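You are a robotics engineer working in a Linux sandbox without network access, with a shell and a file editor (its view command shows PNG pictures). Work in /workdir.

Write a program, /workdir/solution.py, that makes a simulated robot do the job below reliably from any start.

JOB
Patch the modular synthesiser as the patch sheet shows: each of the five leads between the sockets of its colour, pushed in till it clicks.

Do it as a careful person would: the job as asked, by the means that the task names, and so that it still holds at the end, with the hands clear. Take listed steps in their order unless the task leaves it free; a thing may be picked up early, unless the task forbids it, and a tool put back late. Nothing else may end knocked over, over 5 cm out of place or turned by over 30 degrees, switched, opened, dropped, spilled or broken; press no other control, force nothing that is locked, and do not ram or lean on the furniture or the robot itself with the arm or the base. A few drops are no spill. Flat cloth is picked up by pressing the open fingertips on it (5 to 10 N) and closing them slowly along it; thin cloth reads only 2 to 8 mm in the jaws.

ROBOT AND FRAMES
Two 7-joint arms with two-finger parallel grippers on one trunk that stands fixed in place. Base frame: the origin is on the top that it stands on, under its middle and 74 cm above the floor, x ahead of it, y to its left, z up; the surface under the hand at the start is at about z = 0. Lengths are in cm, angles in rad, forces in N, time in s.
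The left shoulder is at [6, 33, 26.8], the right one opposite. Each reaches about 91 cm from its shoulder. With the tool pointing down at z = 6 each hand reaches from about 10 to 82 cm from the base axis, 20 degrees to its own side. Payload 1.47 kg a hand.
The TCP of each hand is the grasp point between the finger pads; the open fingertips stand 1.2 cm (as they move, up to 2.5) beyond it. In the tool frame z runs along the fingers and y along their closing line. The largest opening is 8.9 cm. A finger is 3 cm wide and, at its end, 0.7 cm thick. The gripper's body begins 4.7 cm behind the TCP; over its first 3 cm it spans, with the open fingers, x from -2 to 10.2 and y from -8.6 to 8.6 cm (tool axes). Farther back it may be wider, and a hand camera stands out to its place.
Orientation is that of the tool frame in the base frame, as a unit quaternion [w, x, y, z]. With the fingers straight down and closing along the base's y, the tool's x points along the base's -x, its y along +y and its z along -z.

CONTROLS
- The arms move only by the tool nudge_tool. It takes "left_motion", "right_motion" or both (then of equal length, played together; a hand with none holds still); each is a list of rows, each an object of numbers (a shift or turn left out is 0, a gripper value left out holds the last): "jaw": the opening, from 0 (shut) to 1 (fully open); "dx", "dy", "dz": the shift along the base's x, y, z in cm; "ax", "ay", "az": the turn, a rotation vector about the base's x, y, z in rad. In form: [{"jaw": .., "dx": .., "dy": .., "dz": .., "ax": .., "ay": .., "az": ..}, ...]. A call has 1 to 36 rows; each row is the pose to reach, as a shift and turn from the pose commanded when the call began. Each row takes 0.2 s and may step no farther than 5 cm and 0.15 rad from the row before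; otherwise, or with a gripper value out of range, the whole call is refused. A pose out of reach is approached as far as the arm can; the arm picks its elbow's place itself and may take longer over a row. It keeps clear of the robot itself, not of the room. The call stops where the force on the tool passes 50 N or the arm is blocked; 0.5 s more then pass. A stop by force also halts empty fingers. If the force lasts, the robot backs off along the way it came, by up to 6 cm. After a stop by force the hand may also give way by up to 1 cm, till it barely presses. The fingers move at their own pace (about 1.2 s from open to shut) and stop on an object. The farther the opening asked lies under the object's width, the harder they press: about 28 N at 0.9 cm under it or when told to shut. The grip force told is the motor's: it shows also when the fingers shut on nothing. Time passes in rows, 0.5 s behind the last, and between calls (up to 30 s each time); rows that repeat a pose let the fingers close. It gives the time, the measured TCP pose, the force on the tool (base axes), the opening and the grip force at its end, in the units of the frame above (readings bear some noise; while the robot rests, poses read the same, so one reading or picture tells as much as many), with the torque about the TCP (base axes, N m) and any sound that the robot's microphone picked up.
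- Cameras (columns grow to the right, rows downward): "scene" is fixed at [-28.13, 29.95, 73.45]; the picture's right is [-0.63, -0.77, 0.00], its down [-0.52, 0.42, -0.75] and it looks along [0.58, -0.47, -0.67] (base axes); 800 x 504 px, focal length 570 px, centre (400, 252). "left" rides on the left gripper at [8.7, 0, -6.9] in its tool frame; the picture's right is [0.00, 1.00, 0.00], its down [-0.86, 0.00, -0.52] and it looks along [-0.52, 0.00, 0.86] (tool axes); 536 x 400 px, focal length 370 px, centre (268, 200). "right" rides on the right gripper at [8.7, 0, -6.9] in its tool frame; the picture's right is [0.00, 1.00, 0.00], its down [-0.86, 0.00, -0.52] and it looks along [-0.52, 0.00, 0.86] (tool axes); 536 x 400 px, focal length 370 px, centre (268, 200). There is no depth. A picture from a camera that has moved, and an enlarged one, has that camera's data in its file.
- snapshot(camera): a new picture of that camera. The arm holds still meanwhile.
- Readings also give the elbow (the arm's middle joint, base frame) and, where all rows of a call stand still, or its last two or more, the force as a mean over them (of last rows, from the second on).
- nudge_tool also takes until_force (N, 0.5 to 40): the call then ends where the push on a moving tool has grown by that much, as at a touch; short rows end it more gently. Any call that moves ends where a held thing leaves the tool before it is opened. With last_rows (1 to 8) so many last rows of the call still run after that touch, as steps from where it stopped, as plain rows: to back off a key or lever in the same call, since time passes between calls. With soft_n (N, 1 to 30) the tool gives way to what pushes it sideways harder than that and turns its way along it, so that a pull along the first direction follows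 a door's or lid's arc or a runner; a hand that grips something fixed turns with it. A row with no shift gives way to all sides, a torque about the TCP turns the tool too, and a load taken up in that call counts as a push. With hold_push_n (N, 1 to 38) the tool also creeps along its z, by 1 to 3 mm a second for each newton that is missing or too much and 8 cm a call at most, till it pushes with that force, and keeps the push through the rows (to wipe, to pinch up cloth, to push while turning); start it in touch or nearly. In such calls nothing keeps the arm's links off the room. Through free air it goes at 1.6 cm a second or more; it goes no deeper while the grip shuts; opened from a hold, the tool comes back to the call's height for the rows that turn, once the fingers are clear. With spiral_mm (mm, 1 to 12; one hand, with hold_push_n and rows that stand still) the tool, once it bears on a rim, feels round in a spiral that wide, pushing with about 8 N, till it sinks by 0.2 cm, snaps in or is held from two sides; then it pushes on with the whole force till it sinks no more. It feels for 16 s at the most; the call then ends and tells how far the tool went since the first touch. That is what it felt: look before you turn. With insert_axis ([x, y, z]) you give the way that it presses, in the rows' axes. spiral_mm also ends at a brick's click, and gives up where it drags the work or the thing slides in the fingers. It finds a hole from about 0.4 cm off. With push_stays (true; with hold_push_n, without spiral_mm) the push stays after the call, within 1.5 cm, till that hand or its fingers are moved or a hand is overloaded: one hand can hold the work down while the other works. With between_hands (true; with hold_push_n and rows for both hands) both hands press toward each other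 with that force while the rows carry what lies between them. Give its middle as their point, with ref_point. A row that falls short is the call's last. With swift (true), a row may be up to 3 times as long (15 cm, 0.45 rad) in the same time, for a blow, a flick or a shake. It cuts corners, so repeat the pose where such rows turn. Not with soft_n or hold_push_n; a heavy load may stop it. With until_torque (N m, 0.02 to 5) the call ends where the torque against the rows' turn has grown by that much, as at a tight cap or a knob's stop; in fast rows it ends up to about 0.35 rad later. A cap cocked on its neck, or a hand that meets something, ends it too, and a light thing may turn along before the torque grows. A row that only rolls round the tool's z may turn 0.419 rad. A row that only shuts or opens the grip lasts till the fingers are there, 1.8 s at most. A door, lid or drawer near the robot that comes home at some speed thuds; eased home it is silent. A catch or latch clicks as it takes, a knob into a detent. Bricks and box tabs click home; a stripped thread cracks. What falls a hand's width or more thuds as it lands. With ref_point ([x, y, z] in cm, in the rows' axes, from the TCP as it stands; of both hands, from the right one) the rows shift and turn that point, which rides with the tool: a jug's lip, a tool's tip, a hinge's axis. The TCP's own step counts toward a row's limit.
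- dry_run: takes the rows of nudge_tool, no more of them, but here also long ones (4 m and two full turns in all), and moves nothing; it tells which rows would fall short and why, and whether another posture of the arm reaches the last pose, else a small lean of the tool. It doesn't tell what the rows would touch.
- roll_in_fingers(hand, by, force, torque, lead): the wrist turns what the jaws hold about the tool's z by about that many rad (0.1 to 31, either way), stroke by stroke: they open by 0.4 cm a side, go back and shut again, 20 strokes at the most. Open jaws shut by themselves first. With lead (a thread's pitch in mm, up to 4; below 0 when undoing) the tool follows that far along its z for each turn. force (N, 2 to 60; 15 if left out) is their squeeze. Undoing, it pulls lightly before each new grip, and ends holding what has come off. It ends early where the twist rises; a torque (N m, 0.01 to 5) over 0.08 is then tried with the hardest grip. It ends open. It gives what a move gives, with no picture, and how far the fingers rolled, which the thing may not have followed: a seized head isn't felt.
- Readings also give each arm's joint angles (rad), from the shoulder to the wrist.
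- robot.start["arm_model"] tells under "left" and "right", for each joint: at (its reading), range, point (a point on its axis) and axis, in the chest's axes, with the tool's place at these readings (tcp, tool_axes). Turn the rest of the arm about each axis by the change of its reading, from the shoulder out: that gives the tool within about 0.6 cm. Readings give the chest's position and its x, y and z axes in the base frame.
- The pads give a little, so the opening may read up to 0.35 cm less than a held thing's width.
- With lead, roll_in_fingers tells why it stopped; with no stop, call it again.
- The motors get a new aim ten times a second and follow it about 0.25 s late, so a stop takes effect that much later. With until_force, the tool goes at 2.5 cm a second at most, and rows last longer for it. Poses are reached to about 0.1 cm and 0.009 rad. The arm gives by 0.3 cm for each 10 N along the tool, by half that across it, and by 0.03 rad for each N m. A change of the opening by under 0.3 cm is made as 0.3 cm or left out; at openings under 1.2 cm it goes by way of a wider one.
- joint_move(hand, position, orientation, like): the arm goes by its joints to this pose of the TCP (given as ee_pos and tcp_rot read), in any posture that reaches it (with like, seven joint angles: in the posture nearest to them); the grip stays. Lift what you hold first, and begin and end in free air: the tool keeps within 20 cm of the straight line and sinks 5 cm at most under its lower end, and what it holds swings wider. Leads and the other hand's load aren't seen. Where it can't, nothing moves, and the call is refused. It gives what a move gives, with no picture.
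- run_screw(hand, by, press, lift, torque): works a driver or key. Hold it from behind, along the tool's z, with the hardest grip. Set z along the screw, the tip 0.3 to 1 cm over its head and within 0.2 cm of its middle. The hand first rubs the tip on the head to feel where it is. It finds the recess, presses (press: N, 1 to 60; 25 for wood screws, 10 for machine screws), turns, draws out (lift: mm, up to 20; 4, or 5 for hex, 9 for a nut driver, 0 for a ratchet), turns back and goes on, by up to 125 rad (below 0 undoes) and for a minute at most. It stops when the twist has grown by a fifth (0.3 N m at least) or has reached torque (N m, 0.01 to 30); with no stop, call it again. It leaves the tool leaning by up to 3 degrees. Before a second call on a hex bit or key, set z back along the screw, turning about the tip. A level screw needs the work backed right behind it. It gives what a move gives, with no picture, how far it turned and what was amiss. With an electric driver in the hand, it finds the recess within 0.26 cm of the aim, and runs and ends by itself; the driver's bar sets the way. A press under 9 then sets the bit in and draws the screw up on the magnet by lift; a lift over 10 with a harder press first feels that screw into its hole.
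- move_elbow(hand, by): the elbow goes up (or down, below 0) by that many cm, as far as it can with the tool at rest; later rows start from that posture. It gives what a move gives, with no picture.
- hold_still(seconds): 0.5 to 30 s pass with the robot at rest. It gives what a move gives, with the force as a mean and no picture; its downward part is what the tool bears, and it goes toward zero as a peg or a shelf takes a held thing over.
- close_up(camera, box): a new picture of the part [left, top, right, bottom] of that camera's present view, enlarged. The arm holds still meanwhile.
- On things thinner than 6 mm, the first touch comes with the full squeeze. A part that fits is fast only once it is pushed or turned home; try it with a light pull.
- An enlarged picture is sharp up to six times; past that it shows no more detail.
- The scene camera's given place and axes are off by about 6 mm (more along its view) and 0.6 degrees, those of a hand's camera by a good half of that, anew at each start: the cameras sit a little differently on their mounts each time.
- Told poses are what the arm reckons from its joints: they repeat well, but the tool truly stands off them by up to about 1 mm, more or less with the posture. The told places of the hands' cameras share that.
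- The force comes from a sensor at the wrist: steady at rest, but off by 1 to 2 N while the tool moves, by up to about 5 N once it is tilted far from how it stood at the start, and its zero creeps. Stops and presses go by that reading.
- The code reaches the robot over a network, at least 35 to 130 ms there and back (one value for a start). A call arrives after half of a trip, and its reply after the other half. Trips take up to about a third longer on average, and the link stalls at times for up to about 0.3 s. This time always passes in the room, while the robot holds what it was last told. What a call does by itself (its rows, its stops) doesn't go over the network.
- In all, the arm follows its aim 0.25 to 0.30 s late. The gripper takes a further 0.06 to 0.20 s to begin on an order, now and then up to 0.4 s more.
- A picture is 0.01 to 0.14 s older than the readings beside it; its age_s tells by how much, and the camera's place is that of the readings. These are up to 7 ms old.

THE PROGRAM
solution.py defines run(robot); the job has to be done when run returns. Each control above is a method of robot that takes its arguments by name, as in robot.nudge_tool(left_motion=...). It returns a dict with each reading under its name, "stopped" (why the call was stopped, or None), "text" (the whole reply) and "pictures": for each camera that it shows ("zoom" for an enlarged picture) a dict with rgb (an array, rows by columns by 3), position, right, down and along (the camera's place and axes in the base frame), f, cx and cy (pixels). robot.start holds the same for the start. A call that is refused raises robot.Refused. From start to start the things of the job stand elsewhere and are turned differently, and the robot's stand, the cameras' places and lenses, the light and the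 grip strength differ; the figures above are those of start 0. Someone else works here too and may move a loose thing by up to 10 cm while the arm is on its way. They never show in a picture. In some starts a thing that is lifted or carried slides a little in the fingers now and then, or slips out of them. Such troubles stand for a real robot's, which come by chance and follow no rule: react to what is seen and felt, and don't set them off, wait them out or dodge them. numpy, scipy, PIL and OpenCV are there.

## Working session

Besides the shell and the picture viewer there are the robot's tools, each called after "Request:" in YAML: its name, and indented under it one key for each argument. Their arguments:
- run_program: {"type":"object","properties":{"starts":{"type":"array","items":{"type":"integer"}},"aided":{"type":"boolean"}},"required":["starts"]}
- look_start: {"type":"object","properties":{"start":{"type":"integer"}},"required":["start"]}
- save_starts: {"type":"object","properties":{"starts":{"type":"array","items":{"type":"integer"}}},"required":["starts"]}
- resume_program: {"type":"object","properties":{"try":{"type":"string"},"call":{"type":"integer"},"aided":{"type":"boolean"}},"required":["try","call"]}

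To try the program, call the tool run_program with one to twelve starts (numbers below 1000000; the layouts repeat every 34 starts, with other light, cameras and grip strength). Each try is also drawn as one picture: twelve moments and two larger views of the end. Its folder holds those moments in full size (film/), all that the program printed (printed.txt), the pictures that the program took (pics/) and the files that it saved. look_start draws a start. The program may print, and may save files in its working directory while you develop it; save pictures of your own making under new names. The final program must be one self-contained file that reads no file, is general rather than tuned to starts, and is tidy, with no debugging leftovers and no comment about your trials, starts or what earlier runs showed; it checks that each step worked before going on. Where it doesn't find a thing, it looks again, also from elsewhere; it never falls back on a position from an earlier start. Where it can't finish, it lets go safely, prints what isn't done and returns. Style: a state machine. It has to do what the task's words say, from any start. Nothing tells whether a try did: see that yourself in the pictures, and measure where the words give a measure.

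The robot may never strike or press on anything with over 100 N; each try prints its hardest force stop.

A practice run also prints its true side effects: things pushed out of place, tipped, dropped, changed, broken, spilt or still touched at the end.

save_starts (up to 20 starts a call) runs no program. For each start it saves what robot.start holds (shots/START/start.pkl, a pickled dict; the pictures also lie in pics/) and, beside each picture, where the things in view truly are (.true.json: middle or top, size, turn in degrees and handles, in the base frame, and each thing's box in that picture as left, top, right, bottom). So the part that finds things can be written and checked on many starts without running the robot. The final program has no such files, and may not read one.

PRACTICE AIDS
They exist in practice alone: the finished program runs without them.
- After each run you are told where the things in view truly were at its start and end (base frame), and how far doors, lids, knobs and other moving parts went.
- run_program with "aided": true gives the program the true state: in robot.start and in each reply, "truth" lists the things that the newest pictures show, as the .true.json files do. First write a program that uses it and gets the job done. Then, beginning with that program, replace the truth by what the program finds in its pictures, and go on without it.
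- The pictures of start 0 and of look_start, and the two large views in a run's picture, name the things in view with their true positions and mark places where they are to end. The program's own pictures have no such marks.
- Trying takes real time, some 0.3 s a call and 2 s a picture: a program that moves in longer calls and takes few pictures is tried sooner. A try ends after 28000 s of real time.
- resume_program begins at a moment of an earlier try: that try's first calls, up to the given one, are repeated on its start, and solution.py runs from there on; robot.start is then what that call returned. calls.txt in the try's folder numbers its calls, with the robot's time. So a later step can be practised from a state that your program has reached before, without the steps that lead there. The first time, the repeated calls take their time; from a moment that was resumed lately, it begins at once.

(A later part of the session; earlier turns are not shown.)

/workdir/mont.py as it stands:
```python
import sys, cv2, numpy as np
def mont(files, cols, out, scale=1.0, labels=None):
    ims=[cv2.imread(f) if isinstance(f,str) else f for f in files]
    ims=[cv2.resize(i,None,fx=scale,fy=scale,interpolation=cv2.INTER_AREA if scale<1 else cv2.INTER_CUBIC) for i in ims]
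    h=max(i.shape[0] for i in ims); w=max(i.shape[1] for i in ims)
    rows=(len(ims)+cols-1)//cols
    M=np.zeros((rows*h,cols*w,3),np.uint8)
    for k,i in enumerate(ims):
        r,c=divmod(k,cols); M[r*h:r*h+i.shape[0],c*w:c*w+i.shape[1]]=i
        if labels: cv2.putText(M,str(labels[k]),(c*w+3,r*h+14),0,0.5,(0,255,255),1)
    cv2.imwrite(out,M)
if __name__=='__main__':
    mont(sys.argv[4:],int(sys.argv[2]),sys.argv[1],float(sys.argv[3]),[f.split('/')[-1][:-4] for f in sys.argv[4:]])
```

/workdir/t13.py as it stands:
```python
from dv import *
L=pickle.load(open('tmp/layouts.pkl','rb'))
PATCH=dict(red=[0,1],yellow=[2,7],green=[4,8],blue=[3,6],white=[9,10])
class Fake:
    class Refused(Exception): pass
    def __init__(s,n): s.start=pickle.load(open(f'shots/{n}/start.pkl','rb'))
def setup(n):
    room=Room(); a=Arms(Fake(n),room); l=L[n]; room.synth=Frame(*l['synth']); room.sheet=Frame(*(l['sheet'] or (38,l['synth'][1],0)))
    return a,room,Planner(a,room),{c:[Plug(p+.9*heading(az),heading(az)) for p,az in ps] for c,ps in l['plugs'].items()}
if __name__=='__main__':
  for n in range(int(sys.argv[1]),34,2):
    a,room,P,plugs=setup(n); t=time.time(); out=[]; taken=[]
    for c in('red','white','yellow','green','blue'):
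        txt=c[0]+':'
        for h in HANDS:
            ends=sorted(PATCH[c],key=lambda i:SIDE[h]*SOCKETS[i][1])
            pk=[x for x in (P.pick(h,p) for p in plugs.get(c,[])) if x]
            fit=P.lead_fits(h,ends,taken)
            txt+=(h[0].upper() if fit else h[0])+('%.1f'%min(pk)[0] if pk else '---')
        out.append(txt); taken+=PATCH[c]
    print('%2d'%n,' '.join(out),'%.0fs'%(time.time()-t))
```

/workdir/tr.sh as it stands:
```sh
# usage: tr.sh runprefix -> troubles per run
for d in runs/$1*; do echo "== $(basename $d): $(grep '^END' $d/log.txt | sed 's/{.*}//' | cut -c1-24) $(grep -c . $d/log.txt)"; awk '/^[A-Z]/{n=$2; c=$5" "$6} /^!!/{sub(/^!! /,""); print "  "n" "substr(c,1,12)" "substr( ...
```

Request:
run_program:
  starts: [2,4,11,12,17,24,25,31,32,3]
  aided: true

```text
start 2: the program ran to its end; ended at 177 s after 95 calls; force stops 0; side effects: mini red a is still touched; picture: runs/036_start2/film.png
truly, at the start (base frame, cm): red mini lead middle [18.2, -12.5, 0.3]; red mini plug middle [8.9, -10.7, 0.6], turned -88.0 degrees; red mini plug middle [9.0, -14.9, 0.6], turned -89.0 degrees; yellow mini lead middle [26.3, 30.7, 0.3]; yellow mini plug middle [16.7, 30.1, 0.6], turned -68.0 degrees; yellow mini plug middle [18.3, 26.2, 0.6], turned -68.0 degrees; green mini lead middle [34.4, -25.5, 0.3]; green mini plug middle [25.0, -26.0, 0.6], turned -74.0 degrees; green mini plug middle [26.1, -30.1, 0.6], turned -74.0 degrees; blue mini lead middle [32.8, 36.9, 0.3]; blue mini plug middle [23.3, 36.9, 0.6], turned -77.0 degrees; blue mini plug middle [24.2, 32.8, 0.6], turned -77.0 degrees; white mini lead middle [23.9, 43.7, 0.3]; patch sheet middle [39.3, -0.5, 14.7], turned -90.0 degrees; envelope knob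 middle [26.8, -0.7, 5.5], turned to 70.0 degrees (shut 0.0, open 300.0); oscillator knob middle [26.5, 4.3, 5.5], turned to 150.0 degrees (shut 0.0, open 300.0)
truly, at the end (base frame, cm): red mini lead middle [11.4, -12.9, 0.4]; red mini plug middle [8.6, -10.6, 1.6], turned -98.0 degrees; red mini plug middle [3.4, -19.3, 0.6], turned -68.0 degrees; yellow mini lead middle [26.3, 30.7, 0.3]; yellow mini plug middle [16.7, 30.1, 0.6], turned -68.0 degrees; yellow mini plug middle [18.3, 26.2, 0.6], turned -68.0 degrees; green mini lead middle [34.4, -25.5, 0.3]; blue mini lead middle [32.8, 36.9, 0.3]; blue mini plug middle [23.3, 36.9, 0.6], turned -77.0 degrees; blue mini plug middle [24.2, 32.8, 0.6], turned -77.0 degrees; white mini lead middle [23.9, 43.7, 0.3]; white mini plug middle [14.4, 43.7, 0.6], turned -77.0 degrees; white mini plug middle [15.4, 39.6, 0.6], turned -77.0 degrees; noise knob middle [26.8, -6.1, 5.5], turned to 0.0 degrees (shut 0.0, open 300.0); modular synthesiser middle [21.6, 6.1, 2.6], turned -87.0 degrees; sequencer knob middle [25.6, 13.8, 5.5], turned to 190.0 degrees (shut 0.0, open 300.0)
truly, parts that move: envelope knob turns from 0 (shut) to 300 (open) degrees: 70 at the start, 70 to 70 on the way, 70 at the end; oscillator knob turns from 0 (shut) to 300 (open) degrees: 150 at the start, 150 to 150 on the way, 150 at the end; noise knob turns from 0 (shut) to 300 (open) degrees: 0 at the start, 0 to 0 on the way, 0 at the end; filter knob turns from 0 (shut) to 300 (open) degrees: 220 at the start, 220 to 220 on the way, 220 at the end; sequencer knob turns from 0 (shut) to 300 (open) degrees: 190 at the start, 190 to 190 on the way, 190 at the end; clock knob turns from 0 (shut) to 300 (open) degrees: 110 at the start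, 110 to 110 on the way, 110 at the end

start 4: the program ran to its end; ended at 182 s after 95 calls; force stops 0; side effects: none; picture: runs/036_start4/film.png
truly, at the start (base frame, cm): red mini lead middle [18.1, -14.7, 0.3]; red mini plug middle [10.1, -9.6, 0.6], turned -109.0 degrees; red mini plug middle [8.7, -13.6, 0.6], turned -109.0 degrees; yellow mini lead middle [21.8, 21.7, 0.3]; yellow mini plug middle [13.4, 26.2, 0.6], turned -106.0 degrees; yellow mini plug middle [12.3, 22.2, 0.6], turned -106.0 degrees; green mini lead middle [26.8, -24.3, 0.3]; green mini plug middle [17.8, -21.2, 0.6], turned -96.0 degrees; green mini plug middle [17.4, -25.4, 0.6], turned -96.0 degrees; blue mini lead middle [29.9, 33.0, 0.3]; blue mini plug middle [20.6, 31.2, 0.6], turned -67.0 degrees; blue mini plug middle [22.2, 27.4, 0.6], turned -67.0 degrees; white mini lead middle [26.3, 41.0, 0.3]; white mini plug middle [18.4, 46.2, 0.6], turned -111.0 degrees; patch sheet middle [42.5, -1.0, 14.7], turned -91.0 degrees; filter knob middle [29.1, -9.8, 5.5], turned to 220.0 degrees (shut 0.0, open 300.0)
truly, at the end (base frame, cm): red mini lead middle [14.3, -16.3, 2.5]; red mini plug middle [20.4, -13.2, 5.6], turned -47.0 degrees; red mini plug middle [8.6, -13.7, 0.6], turned -112.0 degrees; yellow mini lead middle [21.8, 21.7, 0.3]; yellow mini plug middle [13.4, 26.2, 0.6], turned -106.0 degrees; yellow mini plug middle [12.3, 22.2, 0.6], turned -106.0 degrees; green mini lead middle [26.8, -24.3, 0.3]; green mini plug middle [17.4, -25.4, 0.6], turned -96.0 degrees; blue mini lead middle [29.9, 33.0, 0.3]; blue mini plug middle [20.6, 31.2, 0.6], turned -67.0 degrees; blue mini plug middle [22.2, 27.4, 0.6], turned -67.0 degrees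; white mini lead middle [26.3, 41.0, 0.3]; white mini plug middle [18.4, 46.2, 0.6], turned -111.0 degrees; white mini plug middle [16.9, 42.3, 0.6], turned -111.0 degrees; modular synthesiser middle [23.5, -4.2, 2.7], turned -94.0 degrees; filter knob middle [27.4, -11.9, 5.7], turned to 220.0 degrees (shut 0.0, open 300.0)
truly, parts that move: filter knob turns from 0 (shut) to 300 (open) degrees: 220 at the start, 220 to 220 on the way, 220 at the end; noise knob turns from 0 (shut) to 300 (open) degrees: 0 at the start, 0 to 0 on the way, 0 at the end; envelope knob turns from 0 (shut) to 300 (open) degrees: 70 at the start, 70 to 70 on the way, 70 at the end; oscillator knob turns from 0 (shut) to 300 (open) degrees: 150 at the start, 150 to 150 on the way, 150 at the end; sequencer knob turns from 0 (shut) to 300 (open) degrees: 190 at the start, 190 to 190 on the way, 190 at the end; clock knob turns from 0 (shut) to 300 (open) degrees: 110 at the start, 110 to 110 on the way, 110 at the end

start 11: the program ran to its end; ended at 182 s after 97 calls; force stops 0; side effects: mini yellow a is still touched; picture: runs/036_start11/film.png
truly, at the start (base frame, cm): red mini lead middle [42.2, -34.6, 0.3]; red mini plug middle [32.5, -35.2, 0.6], turned -61.0 degrees; red mini plug middle [34.5, -38.9, 0.6], turned -61.0 degrees; yellow mini lead middle [19.1, 5.0, 0.3]; yellow mini plug middle [11.5, 10.6, 0.6], turned -113.0 degrees; yellow mini plug middle [9.8, 6.8, 0.6], turned -114.0 degrees; green mini lead middle [17.1, -44.3, 0.3]; blue mini lead middle [29.1, 21.1, 0.3]; blue mini plug middle [20.0, 23.8, 0.6], turned -93.0 degrees; blue mini plug middle [19.7, 19.6, 0.6], turned -93.0 degrees; white mini lead middle [36.4,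 29.4, 0.3]; white mini plug middle [29.6, 36.1, 0.6], turned -122.0 degrees; white mini plug middle [27.4, 32.5, 0.6], turned -122.0 degrees; patch sheet middle [42.9, -11.1, 14.7], turned -90.0 degrees; noise knob middle [31.9, -21.2, 5.5], turned to 0.0 degrees (shut 0.0, open 300.0); filter knob middle [31.5, -16.2, 5.5], turned to 220.0 degrees (shut 0.0, open 300.0)
truly, at the end (base frame, cm): red mini lead middle [42.2, -34.6, 0.3]; red mini plug middle [32.5, -35.2, 0.6], turned -61.0 degrees; yellow mini lead middle [17.1, 6.2, 5.0]; yellow mini plug middle [11.3, 10.6, 15.8], turned -118.0 degrees; yellow mini plug middle [9.2, -1.4, 0.6], turned -53.0 degrees; blue mini lead middle [29.1, 21.1, 0.3]; blue mini plug middle [20.0, 23.8, 0.6], turned -93.0 degrees; blue mini plug middle [19.7, 19.6, 0.6], turned -93.0 degrees; white mini lead middle [36.4, 29.4, 0.3]; white mini plug middle [29.6, 36.1, 0.6], turned -122.0 degrees; white mini plug middle [27.4, 32.5, 0.6], turned -122.0 degrees; clock knob middle [29.8, -0.4, 5.5], turned to 110.0 degrees (shut 0.0, open 300.0); sequencer knob middle [30.2, -5.4, 5.5], turned to 190.0 degrees (shut 0.0, open 300.0); modular synthesiser middle [26.3, -13.2, 2.6], turned -86.0 degrees; patch sheet middle [42.9, -11.1, 14.7], turned -90.0 degrees
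truly, parts that move: noise knob turns from 0 (shut) to 300 (open) degrees: 0 at the start, 0 to 0 on the way, 0 at the end; filter knob turns from 0 (shut) to 300 (open) degrees: 220 at the start, 220 to 220 on the way, 220 at the end; envelope knob turns from 0 (shut) to 300 (open) degrees: 70 at the start, 70 to 70 on the way, 70 at the end; oscillator knob turns from 0 (shut) to 300 (open) degrees: 150 at the start, 150 to 150 on the way, 150 at the end; sequencer knob turns from 0 (shut) to 300 (open) degrees: 190 at the start, 190 to 190 on the way, 190 at the end; clock knob turns from 0 (shut) to 300 (open) degrees: 110 at the start, 110 to 110 on the way, 110 at the end

start 12: the program ran to its end; ended at 210 s after 119 calls; force stops 0; side effects: mini red a is still touched; picture: runs/036_start12/film.png
truly, at the start (base frame, cm): red mini lead middle [18.4, -4.4, 0.3]; red mini plug middle [9.3, -6.8, 0.6], turned -63.0 degrees; red mini plug middle [11.2, -10.5, 0.6], turned -63.0 degrees; yellow mini lead middle [41.2, 33.8, 0.3]; yellow mini plug middle [32.2, 36.5, 0.6], turned -94.0 degrees; yellow mini plug middle [31.8, 32.6, 0.6], turned -96.0 degrees; green mini lead middle [21.3, -23.4, 0.3]; green mini plug middle [12.0, -21.8, 0.6], turned -87.0 degrees; green mini plug middle [12.2, -26.0, 0.6], turned -87.0 degrees; blue mini lead middle [29.4, 37.5, 0.3]; blue mini plug middle [23.1, 39.6, 0.6], turned -130.0 degrees; blue mini plug middle [20.4, 36.3, 0.6], turned -130.0 degrees; white mini lead middle [22.4, 57.9, 0.3]; white mini plug middle [13.3, 55.1, 0.6], turned -60.0 degrees; white mini plug middle [15.4, 51.4, 0.6], turned -60.0 degrees; patch sheet middle [43.4, 9.0, 14.7], turned -90.0 degrees
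truly, at the end (base frame, cm): red mini lead middle [2.0, -6.3, 12.7]; red mini plug middle [-6.8, -5.9, 23.2], turned -55.0 degrees; red mini plug middle [4.2, -16.1, 1.6], turned 69.0 degrees; yellow mini lead middle [41.2, 33.8, 0.3]; yellow mini plug middle [32.2, 36.5, 0.6], turned -94.0 degrees; yellow mini plug middle [31.8, 32.6, 0.6], turned -96.0 degrees; green mini lead middle [21.3, -23.4, 0.3]; green mini plug middle [12.0, -21.8, 0.6], turned -87.0 degrees; green mini plug middle [12.2, -26.0, 0.6], turned -87.0 degrees; blue mini lead middle [29.4, 37.5, 0.3]; blue mini plug middle [23.1, 39.6, 0.6], turned -130.0 degrees; blue mini plug middle [20.4, 36.3, 0.6], turned -130.0 degrees; white mini lead middle [22.4, 57.9, 0.3]; white mini plug middle [13.3, 55.1, 0.6], turned -60.0 degrees; white mini plug middle [15.4, 51.4, 0.6], turned -60.0 degrees; noise knob middle [28.9, -1.0, 5.5], turned to 0.0 degrees (shut 0.0, open 300.0)
truly, parts that move: noise knob turns from 0 (shut) to 300 (open) degrees: 0 at the start, 0 to 0 on the way, 0 at the end; envelope knob turns from 0 (shut) to 300 (open) degrees: 70 at the start, 70 to 70 on the way, 70 at the end; clock knob turns from 0 (shut) to 300 (open) degrees: 110 at the start, 110 to 110 on the way, 110 at the end; filter knob turns from 0 (shut) to 300 (open) degrees: 220 at the start, 220 to 220 on the way, 220 at the end; oscillator knob turns from 0 (shut) to 300 (open) degrees: 150 at the start, 150 to 150 on the way, 150 at the end; sequencer knob turns from 0 (shut) to 300 (open) degrees: 190 at the start, 190 to 190 on the way, 190 at the end

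start 17: the program ran to its end; ended at 192 s after 111 calls; force stops 0; side effects: mini yellow a is still touched; picture: runs/036_start17/film.png
truly, at the start (base frame, cm): red mini lead middle [39.7, -40.5, 0.3]; red mini plug middle [32.1, -34.7, 0.6], turned -115.0 degrees; red mini plug middle [30.4, -38.5, 0.6], turned -115.0 degrees; yellow mini lead middle [19.3, 1.9, 0.3]; yellow mini plug middle [12.7, 8.7, 0.6], turned -123.0 degrees; yellow mini plug middle [10.4, 5.2, 0.7], turned -125.0 degrees; green mini lead middle [25.4, -44.1, 0.3]; green mini plug middle [15.9, -44.0, 0.6], turned -78.0 degrees; green mini plug middle [16.8, -48.1, 0.6], turned -78.0 degrees; blue mini lead middle [19.6, 15.6, 0.3]; blue mini plug middle [13.2, 22.6, 0.6], turned -125.0 degrees; blue mini plug middle [10.8, 19.2, 0.6], turned -125.0 degrees; white mini lead middle [32.7, 33.6, 0.3]; white mini plug middle [23.4, 31.9, 0.6], turned -67.0 degrees; white mini plug middle [25.0, 28.0, 0.6], turned -67.0 degrees; patch sheet middle [43.5, -10.5, 14.7], turned -88.0 degrees
truly, at the end (base frame, cm): red mini lead middle [39.7, -40.5, 0.3]; yellow mini lead middle [16.1, 3.9, 0.5]; yellow mini plug middle [5.3, 11.1, 2.2], turned -125.0 degrees; yellow mini plug middle [11.1, 2.2, 0.7], turned -116.0 degrees; green mini lead middle [25.4, -44.1, 0.3]; blue mini lead middle [19.6, 15.6, 0.3]; blue mini plug middle [13.2, 22.6, 0.6], turned -125.0 degrees; blue mini plug middle [10.8, 19.2, 0.6], turned -125.0 degrees; white mini lead middle [32.7, 33.6, 0.3]; white mini plug middle [23.4, 31.9, 0.6], turned -67.0 degrees; white mini plug middle [25.0, 28.0, 0.6], turned -67.0 degrees; clock knob middle [26.7, -2.9, 5.5], turned to 110.0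 degrees (shut 0.0, open 300.0); modular synthesiser middle [23.0, -15.6, 2.6], turned -87.0 degrees
truly, parts that move: noise knob turns from 0 (shut) to 300 (open) degrees: 0 at the start, 0 to 0 on the way, 0 at the end; envelope knob turns from 0 (shut) to 300 (open) degrees: 70 at the start, 70 to 70 on the way, 70 at the end; oscillator knob turns from 0 (shut) to 300 (open) degrees: 150 at the start, 150 to 150 on the way, 150 at the end; clock knob turns from 0 (shut) to 300 (open) degrees: 110 at the start, 110 to 110 on the way, 110 at the end; sequencer knob turns from 0 (shut) to 300 (open) degrees: 190 at the start, 190 to 190 on the way, 190 at the end; filter knob turns from 0 (shut) to 300 (open) degrees: 220 at the start, 220 to 220 on the way, 220 at the end

start 24: the program ran to its end; ended at 163 s after 94 calls; force stops 0; side effects: mini green a is still touched; mini green lead is still touched; picture: runs/036_start24/film.png
truly, at the start (base frame, cm): red mini lead middle [35.4, -45.0, 0.3]; red mini plug middle [27.0, -45.1, 0.6], turned -66.0 degrees; red mini plug middle [28.7, -49.0, 0.6], turned -66.0 degrees; yellow mini plug middle [10.0, -0.3, 0.6], turned -74.0 degrees; yellow mini plug middle [11.2, -4.3, 0.6], turned -74.0 degrees; green mini lead middle [15.8, -42.1, 0.3]; green mini plug middle [6.9, -45.6, 0.6], turned -56.0 degrees; green mini plug middle [9.3, -49.1, 0.6], turned -56.0 degrees; blue mini plug middle [14.7, 15.5, 0.6], turned -84.0 degrees; blue mini plug middle [15.1, 11.3, 0.6], turned -84.0 degrees; white mini lead middle [23.9, 28.4, 0.3]; white mini plug middle [14.6, 26.7, 0.6], turned -67.0 degrees; white mini plug middle [16.2, 22.8, 0.6], turned -67.0 degrees; clock knob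 middle [29.2, -10.6, 5.5], turned to 110.0 degrees (shut 0.0, open 300.0); sequencer knob middle [29.4, -15.6, 5.5], turned to 190.0 degrees (shut 0.0, open 300.0); teal diffuser block middle [16.3, -83.4, 3.8], turned -93.0 degrees
truly, at the end (base frame, cm): red mini lead middle [35.4, -45.0, 0.3]; red mini plug middle [27.0, -45.1, 0.6], turned -66.0 degrees; red mini plug middle [28.7, -49.0, 0.6], turned -66.0 degrees; yellow mini lead middle [19.5, 0.2, 0.3]; yellow mini plug middle [10.0, -0.3, 0.6], turned -74.0 degrees; yellow mini plug middle [11.2, -4.3, 0.6], turned -74.0 degrees; green mini lead middle [13.3, -41.6, 16.8]; green mini plug middle [7.0, -45.6, 27.5], turned -55.0 degrees; green mini plug middle [12.6, -46.0, 2.1], turned 101.0 degrees; blue mini lead middle [24.1, 14.3, 0.3]; blue mini plug middle [14.7, 15.5, 0.6], turned -84.0 degrees; blue mini plug middle [15.1, 11.3, 0.6], turned -84.0 degrees; white mini lead middle [23.9, 28.4, 0.3]; white mini plug middle [14.6, 26.7, 0.6], turned -67.0 degrees; white mini plug middle [16.2, 22.8, 0.6], turned -67.0 degrees; noise knob middle [30.2, -31.4, 5.5], turned to 0.0 degrees (shut 0.0, open 300.0)
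truly, parts that move: clock knob turns from 0 (shut) to 300 (open) degrees: 110 at the start, 110 to 110 on the way, 110 at the end; sequencer knob turns from 0 (shut) to 300 (open) degrees: 190 at the start, 190 to 190 on the way, 190 at the end; oscillator knob turns from 0 (shut) to 300 (open) degrees: 150 at the start, 150 to 150 on the way, 150 at the end; noise knob turns from 0 (shut) to 300 (open) degrees: 0 at the start, 0 to 0 on the way, 0 at the end; filter knob turns from 0 (shut) to 300 (open) degrees: 220 at the start, 220 to 220 on the way, 220 at the end; envelope knob turns from 0 (shut) to 300 (open) degrees: 70 at the start, 70 to 70 on the way, 70 at the end

start 25: the program ran to its end; ended at 165 s after 82 calls; force stops 0; side effects: mini green a is still touched; picture: runs/036_start25/film.png
truly, at the start (base frame, cm): red mini lead middle [30.2, -22.0, 0.3]; red mini plug middle [20.9, -24.0, 0.6], turned -65.0 degrees; red mini plug middle [22.7, -27.8, 0.6], turned -65.0 degrees; yellow mini lead middle [39.8, 23.6, 0.3]; yellow mini plug middle [30.4, 24.0, 0.6], turned -81.0 degrees; yellow mini plug middle [31.1, 19.8, 0.6], turned -78.0 degrees; green mini lead middle [16.3, -23.9, 0.3]; green mini plug middle [7.7, -20.4, 0.6], turned -71.0 degrees; green mini plug middle [9.0, -24.4, 0.6], turned -71.0 degrees; blue mini lead middle [33.0, 36.6, 0.3]; white mini lead middle [43.1, 44.7, 0.3]; white mini plug middle [33.7, 45.8, 0.6], turned -83.0 degrees; white mini plug middle [34.1, 41.7, 0.6], turned -85.0 degrees; patch sheet middle [43.6, -0.1, 14.7], turned -91.0 degrees; filter knob middle [28.4, -8.8, 5.5], turned to 220.0 degrees (shut 0.0, open 300.0); envelope knob middle [27.7, -3.8, 5.5],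 turned to 70.0 degrees (shut 0.0, open 300.0)
truly, at the end (base frame, cm): yellow mini lead middle [39.8, 23.6, 0.3]; yellow mini plug middle [30.4, 24.0, 0.6], turned -81.0 degrees; yellow mini plug middle [31.1, 19.8, 0.6], turned -78.0 degrees; green mini lead middle [15.9, -23.4, 1.8]; green mini plug middle [7.7, -20.4, 5.6], turned -71.0 degrees; green mini plug middle [8.7, -24.3, 0.6], turned -64.0 degrees; blue mini lead middle [33.0, 36.6, 0.3]; blue mini plug middle [24.1, 33.3, 0.6], turned -56.0 degrees; blue mini plug middle [26.5, 29.8, 0.6], turned -56.0 degrees; white mini lead middle [43.1, 44.7, 0.3]; white mini plug middle [33.7, 45.8, 0.6], turned -83.0 degrees; white mini plug middle [34.1, 41.7, 0.6], turned -85.0 degrees; filter knob middle [28.1, -6.3, 5.5], turned to 220.0 degrees (shut 0.0, open 300.0); modular synthesiser middle [22.7, 0.5, 2.6], turned -82.0 degrees; envelope knob middle [27.4, -1.3, 5.5], turned to 70.0 degrees (shut 0.0, open 300.0); oscillator knob middle [26.7, 3.6, 5.5], turned to 150.0 degrees (shut 0.0, open 300.0)
truly, parts that move: filter knob turns from 0 (shut) to 300 (open) degrees: 220 at the start, 220 to 220 on the way, 220 at the end; envelope knob turns from 0 (shut) to 300 (open) degrees: 70 at the start, 70 to 70 on the way, 70 at the end; noise knob turns from 0 (shut) to 300 (open) degrees: 0 at the start, 0 to 0 on the way, 0 at the end; oscillator knob turns from 0 (shut) to 300 (open) degrees: 150 at the start, 150 to 150 on the way, 150 at the end; sequencer knob turns from 0 (shut) to 300 (open) degrees: 190 at the start, 190 to 190 on the way, 190 at the end; clock knob turns from 0 (shut) to 300 (open) degrees: 110 at the start, 110 to 110 on the way, 110 at the end

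start 31: the program ran to its end; ended at 139 s after 83 calls; force stops 0; side effects: mini yellow b is still touched; picture: runs/036_start31/film.png
truly, at the start (base frame, cm): red mini lead middle [28.6, -31.4, 0.3]; red mini plug middle [19.1, -31.5, 0.6], turned -77.0 degrees; red mini plug middle [20.1, -35.5, 0.6], turned -77.0 degrees; yellow mini lead middle [28.5, 6.8, 0.3]; yellow mini plug middle [21.6, 13.2, 0.6], turned -120.0 degrees; yellow mini plug middle [19.5, 9.6, 0.6], turned -120.0 degrees; green mini lead middle [42.5, -39.5, 0.3]; green mini plug middle [33.1, -40.6, 0.6], turned -70.0 degrees; green mini plug middle [34.5, -44.6, 0.6], turned -71.0 degrees; blue mini lead middle [20.0, 23.9, 0.3]; blue mini plug middle [10.7, 25.7, 0.6], turned -88.0 degrees; blue mini plug middle [10.8, 21.5, 0.6], turned -88.0 degrees; white mini lead middle [37.0, 31.6, 0.3]; white mini plug middle [28.8, 36.4, 0.6], turned -108.0 degrees; white mini plug middle [27.5, 32.4, 0.6], turned -108.0 degrees; patch sheet middle [43.9, -10.5, 14.7], turned -88.0 degrees
truly, at the end (base frame, cm): red mini lead middle [28.6, -31.4, 0.3]; red mini plug middle [19.1, -31.5, 0.6], turned -77.0 degrees; red mini plug middle [20.1, -35.5, 0.6], turned -77.0 degrees; yellow mini lead middle [24.9, 7.0, 14.8]; yellow mini plug middle [21.8, 13.1, 1.8], turned 169.0 degrees; yellow mini plug middle [19.5, 9.6, 27.1], turned -130.0 degrees; green mini lead middle [42.5, -39.5, 0.3]; green mini plug middle [33.1, -40.6, 0.6], turned -70.0 degrees; green mini plug middle [34.5, -44.6, 0.6], turned -71.0 degrees; blue mini lead middle [20.0, 23.9, 0.3]; blue mini plug middle [10.7, 25.7, 0.6], turned -88.0 degrees; blue mini plug middle [10.8, 21.5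, 0.6], turned -88.0 degrees; white mini lead middle [37.0, 31.6, 0.3]; white mini plug middle [27.5, 32.4, 0.6], turned -108.0 degrees; clock knob middle [30.8, 0.3, 5.5], turned to 110.0 degrees (shut 0.0, open 300.0); sequencer knob middle [30.1, -4.6, 5.5], turned to 190.0 degrees (shut 0.0, open 300.0)
truly, parts that move: noise knob turns from 0 (shut) to 300 (open) degrees: 0 at the start, 0 to 0 on the way, 0 at the end; oscillator knob turns from 0 (shut) to 300 (open) degrees: 150 at the start, 150 to 150 on the way, 150 at the end; envelope knob turns from 0 (shut) to 300 (open) degrees: 70 at the start, 70 to 70 on the way, 70 at the end; sequencer knob turns from 0 (shut) to 300 (open) degrees: 190 at the start, 190 to 190 on the way, 190 at the end; clock knob turns from 0 (shut) to 300 (open) degrees: 110 at the start, 110 to 110 on the way, 110 at the end

start 32: the program ran to its end; ended at 176 s after 96 calls; force stops 0; side effects: mini yellow a is still touched; picture: runs/036_start32/film.png
truly, at the start (base frame, cm): red mini lead middle [27.5, -29.5, 0.3]; red mini plug middle [18.0, -30.0, 0.6], turned -74.0 degrees; red mini plug middle [19.2, -34.1, 0.6], turned -74.0 degrees; yellow mini lead middle [18.1, 4.2, 0.3]; yellow mini plug middle [10.8, 10.2, 0.6], turned -117.0 degrees; yellow mini plug middle [8.9, 6.5, 0.6], turned -117.0 degrees; green mini lead middle [33.0, -37.9, 0.3]; green mini plug middle [23.9, -40.4, 0.6], turned -61.0 degrees; green mini plug middle [25.9, -44.1, 0.6], turned -61.0 degrees; blue mini lead middle [17.5, 22.0, 0.3]; blue mini plug middle [8.1, 20.7, 0.6], turned -69.0 degrees; blue mini plug middle [9.6, 16.8, 0.6], turned -69.0 degrees; white mini lead middle [35.2, 32.7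, 0.3]; white mini plug middle [25.8, 34.3, 0.6], turned -87.0 degrees; white mini plug middle [26.1, 30.1, 0.6], turned -87.0 degrees; clock knob middle [31.7, 2.4, 5.5], turned to 110.0 degrees (shut 0.0, open 300.0)
truly, at the end (base frame, cm): red mini lead middle [27.5, -29.5, 0.3]; red mini plug middle [18.0, -30.0, 0.6], turned -74.0 degrees; red mini plug middle [19.2, -34.1, 0.6], turned -74.0 degrees; yellow mini lead middle [14.2, 6.1, 3.8]; yellow mini plug middle [10.4, 10.3, 15.3], turned -134.0 degrees; yellow mini plug middle [5.0, 6.5, 0.6], turned -113.0 degrees; blue mini lead middle [17.5, 22.0, 0.3]; blue mini plug middle [8.1, 20.7, 0.6], turned -69.0 degrees; blue mini plug middle [9.6, 16.8, 0.6], turned -69.0 degrees; white mini lead middle [35.2, 32.7, 0.3]; white mini plug middle [25.8, 34.3, 0.6], turned -87.0 degrees; white mini plug middle [26.1, 30.1, 0.6], turned -87.0 degrees; sequencer knob middle [30.8, 1.7, 5.5], turned to 190.0 degrees (shut 0.0, open 300.0); modular synthesiser middle [25.6, -5.3, 2.6], turned -96.0 degrees; patch sheet middle [43.4, -11.0, 14.7], turned -90.0 degrees
truly, parts that move: clock knob turns from 0 (shut) to 300 (open) degrees: 110 at the start, 110 to 110 on the way, 110 at the end; noise knob turns from 0 (shut) to 300 (open) degrees: 0 at the start, 0 to 0 on the way, 0 at the end; envelope knob turns from 0 (shut) to 300 (open) degrees: 70 at the start, 70 to 70 on the way, 70 at the end; sequencer knob turns from 0 (shut) to 300 (open) degrees: 190 at the start, 190 to 190 on the way, 190 at the end; oscillator knob turns from 0 (shut) to 300 (open) degrees: 150 at the start, 150 to 150 on the way, 150 at the end

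start 3: the program ran to its end; ended at 181 s after 99 calls; force stops 0; side effects: mini red b is still touched; picture: runs/036_start3/film.png
truly, at the start (base frame, cm): red mini lead middle [17.6, -14.4, 0.3]; red mini plug middle [8.2, -16.0, 0.6], turned -67.0 degrees; red mini plug middle [9.9, -19.9, 0.6], turned -67.0 degrees; yellow mini lead middle [32.3, 30.6, 0.3]; yellow mini plug middle [23.1, 28.4, 0.6], turned -64.0 degrees; yellow mini plug middle [24.9, 24.6, 0.6], turned -64.0 degrees; green mini lead middle [27.1, -36.1, 0.3]; green mini plug middle [20.9, -28.9, 0.6], turned -126.0 degrees; green mini plug middle [18.4, -32.3, 0.6], turned -126.0 degrees; blue mini lead middle [34.2, 39.9, 0.3]; blue mini plug middle [25.1, 42.6, 0.6], turned -94.0 degrees; blue mini plug middle [24.8, 38.4, 0.6], turned -94.0 degrees; patch sheet middle [39.2, 2.2, 14.7], turned -89.0 degrees; envelope knob middle [24.3, 1.5, 5.5], turned to 70.0 degrees (shut 0.0, open 300.0); oscillator knob middle [24.7, 6.5, 5.5], turned to 150.0 degrees (shut 0.0, open 300.0); filter knob middle [23.9, -3.5, 5.5], turned to 220.0 degrees (shut 0.0, open 300.0)
truly, at the end (base frame, cm): red mini lead middle [16.8, -16.9, 16.9]; red mini plug middle [12.9, -15.0, 2.1], turned -179.0 degrees; red mini plug middle [9.8, -19.9, 27.6], turned -68.0 degrees; yellow mini lead middle [32.3, 30.6, 0.3]; yellow mini plug middle [23.1, 28.4, 0.6], turned -64.0 degrees; yellow mini plug middle [24.9, 24.6, 0.6], turned -64.0 degrees; green mini lead middle [27.1, -36.1, 0.3]; green mini plug middle [20.9, -28.9, 0.6], turned -126.0 degrees; green mini plug middle [18.4, -32.3, 0.6], turned -126.0 degrees; blue mini lead middle [34.2, 39.9, 0.3]; blue mini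 plug middle [25.1, 42.6, 0.6], turned -94.0 degrees; blue mini plug middle [24.8, 38.4, 0.6], turned -94.0 degrees; white mini lead middle [12.8, 51.9, 0.3]; white mini plug middle [3.7, 49.4, 0.6], turned -62.0 degrees; white mini plug middle [5.7, 45.7, 0.6], turned -62.0 degrees; noise knob middle [23.4, -6.0, 5.5], turned to 0.0 degrees (shut 0.0, open 300.0)
truly, parts that move: envelope knob turns from 0 (shut) to 300 (open) degrees: 70 at the start, 70 to 70 on the way, 70 at the end; oscillator knob turns from 0 (shut) to 300 (open) degrees: 150 at the start, 150 to 150 on the way, 150 at the end; filter knob turns from 0 (shut) to 300 (open) degrees: 220 at the start, 220 to 220 on the way, 220 at the end; noise knob turns from 0 (shut) to 300 (open) degrees: 0 at the start, 0 to 0 on the way, 0 at the end; sequencer knob turns from 0 (shut) to 300 (open) degrees: 190 at the start, 190 to 190 on the way, 190 at the end; clock knob turns from 0 (shut) to 300 (open) degrees: 110 at the start, 110 to 110 on the way, 110 at the end
```

```bash
cd /workdir && for s in 2 4 11 12 17 24 25 31 32 3; do echo "== $s"; grep -v "refine_lying\|stopped in row\|array(\[" runs/036_start$s/log.txt | grep -v "^   snag" | cut -c1-200; grep "^lead" runs/036_start$s/log.txt | sed 's/array//g' | cut -c1-130; done
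```

```text
== 2
after: under 2.2 gap 4.6
State.CLEAR right ['barrel', (0, -25)]
UP 30.15
   1:0.9 3:2.3 4:3.3 6:1.6 8:1.4 9:2.0 11:2.4 12:2.3 13:6.8 14:4.3! [ 1.  -0.2 -4.2] 1.15
ALONG (np.float64(7.931558890990483), 8, -15)
   0:4.2! [-1.5  0.8  3.8] 1.15
lead red under -1.9 gap 0.4 [(([-15.19, -11.25]), 175), (([-15.44, -15.44]), 176)]
== 4
after: under -4.8 gap 3.3
State.PICK right ['pin', (0, 0)]
UP 29.64
Traceback (most recent call last):
  File "solution.py", line 2444, in run
    try: exp(robot)
         ~~~^^^^^^^
  File "solution.py", line 2467, in exp
    if not pull(up,10):
           ~~~~^^^^^^^
  File "solution.py", line 2461, in pull
    a.move({h:p+(goal-p)*i/n},step=.5,attempts=0,until_force=max(2,limit-f+1)); F=a.force[h]-z; stop=_D['last']['stopped']
    ~~~~~~^^^^^^^^^^^^^^^^^^^^^^^^^^^^^^^^^^^^^^^^^^^^^^^^^^^^^^^^^^^^^^^^^^^^
  File "solution.py", line 497, in move
    raise Trouble(reply["stopped"])

lead red under -2.9 gap 0.9 [(([-16.44, -12.27]), 165), (([-15.32,  -8.22]), 165)]
== 11
after: under 0.6 gap 5.0
State.PICK right ['pin', (0, 0)]
UP 18.65
   2:0.2 3:0.4 4:0.5 6:0.5 7:0.7 9:0.9 10:2.3 12:3.1 13:0.3 15:0.2 16:0.4 0.36
lead yellow under -3.5 gap 1.1 [(([-14.29,  21.13]), 154), (([-16.24,  17.43]), 154)]
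== 12
after: under -1.4 gap 3.9
State.PICK right ['pin', (16, 0)]
UP 29.7
   1:1.0 3:1.1 4:2.7 6:9.6 6:2.0! [ 1.1  0.6 -1.6] 0.35
ALONG (np.float64(14.782072520180588), 16, -45)
   1:0.7 2:0.9 3:0.8 4:0.7 5:0.5 6:0.7 7:0.7 8:0.9 9:0.6 10:1.7 11:2.6 12:2.7 13:3.0 14:2.0 15:0.7 16:0.3 0.35
UP 25.7
   1:0.6 3:0.7 4:0.8 6:0.5 7:0.5 9:0.3 10:0.2 12:0.4 13:0.5 15:0.1 16:0.3 18:0.3 19:0.4 21:0.3 22:0.2 0.32
lead red under -3.0 gap 3.7 [(([-10.39, -24.03]), -142), (([-12.97, -20.54]), -144)]
== 17
after: under -1.2 gap 5.0
State.PICK right ['pin', (0, 0)]
UP 24.63
   2:0.1 3:0.2 4:0.4 6:0.9 7:1.7 9:0.8 10:1.2 12:5.0 13:3.6 15:3.4 16:7.5 17:0.4! [ 0.2  0.  -0.4] 0.36
ALONG (np.float64(7.931558890990483), 8, 15)
   1:0.6 2:0.8 3:0.6 4:0.6 4:0.8 5:0.6 6:0.4 7:0.8 8:0.3 0.32
UP 4.63
   1:0.2 0.32
lead yellow under -3.7 gap 3.1 [(([-10.27,  22.67]), 145), (([-12.79,  19.19]), 148)]
== 24
after: under 3.6 gap 5.9
State.CLEAR right ['barrel', (0, 37)]
UP 30.07
   2:0.4 3:0.3 4:0.5 6:0.4 8:0.5 9:0.6 11:0.6 12:0.6 14:0.5 15:0.5 17:0.5 18:0.4 20:0.4 21:0.6 23:0.6 24:0.5 26:0.4 27:0.4 1.15
lead green under -0.6 gap 1.8 [(([-17.4 , -25.75]), -147), (([-19.64, -22.22]), -146)]
== 25
after: under 2.4 gap 5.1
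State.CLEAR right ['barrel', (0, -38)]
UP 8.02
   1:0.7 2:0.7 4:0.8 5:0.5 1.16
lead green under -0.2 gap 2.6 [(([-18.05, -20.18]), -172), (([-18.74, -16.05]), -171)]
== 31
after: under 0.7 gap 3.0
State.PICK left ['pin', (0, 0)]
UP 29.66
   2:0.5 3:0.6 5:0.9 6:1.0 7:1.7 9:0.7 10:0.4 12:0.4 13:0.5 15:0.9 16:0.4 18:0.6 19:0.5 21:0.5 22:0.3 24:0.5 26:0.5 27:0.4 0.34
lead yellow under 0.8 gap 3.1 [(([-7.47, 24.27]), 159), (([-9.01, 20.39]), 159)]
== 32
after: under -5.0 gap 5.3
State.PICK right ['pin', (0, 0)]
UP 18.75
   1:0.9 3:1.5 4:1.1 6:1.2 7:0.9 9:1.1 10:1.3 12:1.2 13:4.4 15:1.5 16:5.0 0.35
lead yellow under -4.3 gap 1.5 [(([-17.82,  18.19]), 162), (([-19.3 ,  14.21]), 162)]
== 3
after: under 3.4 gap 6.0
State.CLEAR right ['barrel', (0, -38)]
UP 30.05
   2:0.3 3:0.5 5:0.6 6:0.3 8:0.6 9:0.9 10:0.3 12:0.5 14:0.9 15:0.2 17:0.4 18:0.6 19:0.7 21:0.6 23:0.7 24:0.8 26:0.4 27:0.4 1.15
lead red under 0.8 gap 3.9 [(([ -9.05, -25.3 ]), -156), (([-10.9 , -21.55]), -154)]
```

```bash
cd /workdir; cat t31.py | head -20; cat t76.py; cat dv.py | head -30; cat t15.py | cut -c1-220
```

```text
from dv import *
import types
m=sys.modules['solmod']=types.ModuleType('solmod')
for k,v in list(globals().items()):
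    if isinstance(v,type): setattr(m,k,v)
def job(f): return pickle.load(open(f,'rb'))[0]
def cases(pattern):
    for D in sorted(glob.glob(pattern)):
        L=open(D+'/log.txt').read().split('\n')
        for i,l in enumerate(L):
            if l.startswith('INSERT'):
                n=int(l.split()[1][1:]); seg=[]
                for x in L[i+1:]:
                    if not x.startswith('  '): break
                    seg.append(x)
                k=[i for i,x in enumerate(seg) if 'held_plug' in x]
                if not k: continue
                k=k[0]; j=job(D+'/job%03d.pk'%n); v=load(glob.glob(D+'/v%03d_*'%int(seg[k].split()[0][1:]))[0])
                z=float(re.search(r"\[\('\w+', \[\S+ \S+ (\S+)\]",seg[k-1]).group(1)); pose=v.d['pose'][v.d['hand']]
                yield D[5:8]+'s'+D.split('start')[1]+'#%d'%n,j,v,pose,PANEL_Z+pose[2]-z
from t31 import *
for f in('runs/035_start99/job119.pk','runs/035_start99/job151.pk','runs/035_start76/job082.pk'):
    j=job(f); a=j.arms; P=j.plan; s=j.ends[0]
    print(f,'slant %.1f'%slant_of(j.held),j.held.front,{h:a.pose[h].round(0) for h in HANDS},a.q[j.inserter],j.room.synth.origin,j.room.synth.yaw)
    C=list(P.carries(j.holder,s,j.held,j.seated,a.q)); print('  carries',len(C),[bool(first(P.takes(j.holder,j.ends,j.seated,j.pinched,q))) for _,q in C])
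    for az in P.azimuths(s,j.held,P.socket(s)+(0,SIDE[j.holder],0),j.seated):
        poses=P.descent(s,j.held,az,(18,8)); o=[]
        q=a.q[j.inserter]
        for k in range(len(poses)):
            r=a.trace([{j.inserter:p} for p in poses[:k+1]],{j.inserter:a.q[j.inserter]},{j.inserter:2.6})
            if not r: break
        qq=a.chain[j.inserter].posture(poses[k],0)
        print('   az %.0f fails at'%az,None if r else k, None if qq is None else ('gap %.1f'%a.gap({j.inserter:qq},True,{j.inserter:2.6}),qq))
import pickle,sys,time,glob,os,json
for _f in sorted(glob.glob('/workdir/src/[a-z]_*.py')): exec(compile(open(_f).read(),_f,'exec'))
from mont import mont
np.set_printoptions(precision=2,suppress=True,linewidth=170)
def load(f,mount=np.zeros(6)):
    d=pickle.load(open(f,'rb')); p=list(d['pictures'].values())[0]
    v=View(p,d.get('hand'),d.get('mount',mount),d.get('cast')); v.d=d; v.file=f; return v
def bgr(v): return np.clip(v.rgb if hasattr(v,'rgb') else v,0,255).astype(np.uint8)[...,::-1].copy()
def pt(p,k=1): return tuple(int(round(x*k)) for x in p)
def draw(im,v,p,c=(255,0,255),k=1):
    px,_=outline_pixels(v,p.front[None],p.axis[None])
    for q in px[0]: cv2.circle(im,pt(q+.5-.5/k,k),1 if k>1 else 0,c,-1)
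    return im
def crop(v,p,size=3.2,out=200,extra=()):
    c=v.project(p.along(-.9)); r=size*v.scale(p.front); k=out/(2*r)
    M=np.array([[k,0,out/2-k*c[0]],[0,k,out/2-k*c[1]]]); im=cv2.warpAffine(bgr(v),M,(out,out),flags=cv2.INTER_CUBIC)
    for pl,col in ((p,(255,0,255)),)+tuple((e,(255,255,0)) for e in extra):
        px,_=outline_pixels(v,pl.front[None],pl.axis[None])
        for q in px[0]: cv2.circle(im,pt(M@np.r_[q,1]),1,col,-1)
    return im
def truth_plugs(v,c=None):
    return [t for t in v.d['truth'] if t['name']==(c or v.d['colour'])+' mini plug']
def logline(D,n,what):
    import re
    for l in open(D+'/log.txt'):
        m=re.match(r'\s+#(\d+) %s (\S+) \[(.*?)\] \[(.*?)\]'%what,l)
        if m and int(m.group(1))==n: return Plug([float(x) for x in m.group(3).split()],[float(x) for x in m.group(4).split()],float(m.group(2)))
from t13 import *
import traceback
class Kin(Fake):
    def __init__(s,n):
        super().__init__(n); s.t=0; s.calls=0; s.mingap=9; s.job=None
    def bind(s,a): s.a=a; s.q=dict(a.q); s.w=dict(a.width)
    def reply(s):
        r=dict(stopped=None,text='heard: snap',time=s.t); s.calls+=1
        for h in HANDS:
            p,R=s.a.chain[h].forward(s.q[h])[:2]; x,y,z,w=Rotation.from_matrix(R).as_quat()
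            r.update({h+'_ee_pos':p,h+'_tcp_rot':[w,x,y,z],h+'_joint angles':s.q[h],h+'_grip_width':s.w[h],h+'_wrist_force':[0,0,0]})
        return r
    def hold_still(s,seconds): s.t+=seconds; return s.reply()
    def joint_move(s,hand,position,orientation,like):
        s.t+=.9+1.12*np.abs(s.q[hand]-like).max(); q=np.array(like); p,R=s.a.chain[hand].forward(q)[:2]
        s.q[hand]=s.a.chain[hand].solve(np.r_[p,angles_of(R)],q+np.random.normal(0,.02,7)*[1,0,1,0,1,0,1]); return s.reply()
    def nudge_tool(s,left_motion=None,right_motion=None,**k):
        M={h:m for h,m in(('left',left_motion),('right',right_motion)) if m}; base={h:s.a.chain[h].forward(s.q[h])[:2] for h in M}
        n=len(list(M.values())[0]); s.t+=.2*n+.6
        for i in range(n):
            for h,m in M.items():
                r=m[i]; g=lambda *ks:np.array([r.get(k,0.) for k in ks]); p,R=base[h]
                q=s.a.chain[h].solve(np.r_[p+g('dx','dy','dz'),angles_of(turn(g('ax','ay','az'))@R)],s.q[h])
                if q is None or s.a.chain[h].slack(q-[0,0,0,.1*(q[3]>2),0,0,0])<0: return s.reply()
                s.q[h]=q
                if 'jaw' in r: s.w[h]=r['jaw']*OPENING or (.35 if s.job.state in(State.PICK,State.CLEAR) and s.job.target[1]=='pin' else 1.15)
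            if k.get('until_force')==3 and s.job.state.name.startswith('INS') and s.job.held.in_base(s.a.pose_of(h,s.q[h],0)).along(1.4)[2]<4.8: return dict(s.reply(),stopped='touch')
            if s.calls: s.mingap=min(s.mingap,s.a.gap(s.q,True,s.w,M))
        return s.reply()
class FakeEyes(Eyes):
    def find_synth(s,h): s.arms.travel(h,camera_pose([24,-7,PANEL_Z],50,0,-22)); s.room.synth=Frame(*s.l['synth'])
    def read_patch(s,h): s.arms.travel(h,camera_pose([42,s.room.synth.origin[1],16],34,180,28)); s.room.sheet=Frame(*(s.l['sheet'] or (38,s.l['synth'][1],0))); return PATCH
    def calibrate(s,h): pass
    def look(s,*a): return None
    def follow_synth(s,*a): return True
    def refine_lying(s,h,c,p): return p,None
    def plug_in_air(s,h,c,g,poses,d,e=()):
        for p in poses: s.arms.move({h:p})
        return g,[]
    def held_plug(s,h,c,held,e=()): held.score=1; return held,None
    def standing_plug(s,h,c,m): return Plug(m,-UP)
    def socket_place(s,v,i): return s.room.synth.to_base(SOCKETS[i],PANEL_Z)
class FakeJob(Job):
    def note(s,v,sure=None): pass
    def free(s):
        b=first(b for b in s.plan.berths(s.place,s.loops()) if s.plan.shifting(b,s.others())); s.lifts=0; print('  FREE',None if b is None else (b-s.place,round(foot_gap(Frame(*b[:2],s.room.synth.yaw),s.loops()),1)),end=
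        if b is not None: s.room.synth=Frame(*b[:2],s.room.synth.yaw)
        return State.CHOOSE
    def scan(s,h): pass
    def search(s): return State.FINISH
Arms.press=lambda s,*a:None
def sim(n):
    np.random.seed(n)
    r=Kin(n); j=FakeJob(r); r.bind(j.arms); r.job=j; j.eyes=FakeEyes(j.arms,j.room); j.eyes.l=L[n]
    j.lying.update({c:[Plug(p+.9*heading(az),heading(az)) for p,az in ps] for c,ps in L[n]['plugs'].items()}); out=''; t=time.time()
    try:
        for i in range(60):
            if j.state in(State.FINISH,State.VERIFY): break
            if j.state in(State.PICK,State.CLEAR): out+=' %s%s%s%s'%('*' if j.state is State.CLEAR else '',j.colour[0],j.holder[0].upper(),('p' if j.state is State.CLEAR and j.target[1]=='pin' else '')+('' if j.target[2]
            if j.state is State.PUT_BACK: out+='^'
            j.steps+=1; j.state=getattr(j,j.state.name.lower())()
    except Trouble as e: out+=' !! %s %s @%d'%(j.state.name,e,[f.lineno for f in traceback.extract_tb(e.__traceback__) if 'j_job' in f.filename][-1])
    print('%2d'%n,out,'| %ds %dc gap %.1f cpu %.0f'%(r.t,r.calls,r.mingap,time.time()-t),flush=True); return j
if __name__=='__main__':
    for n in eval(sys.argv[1]): sim(n)
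```

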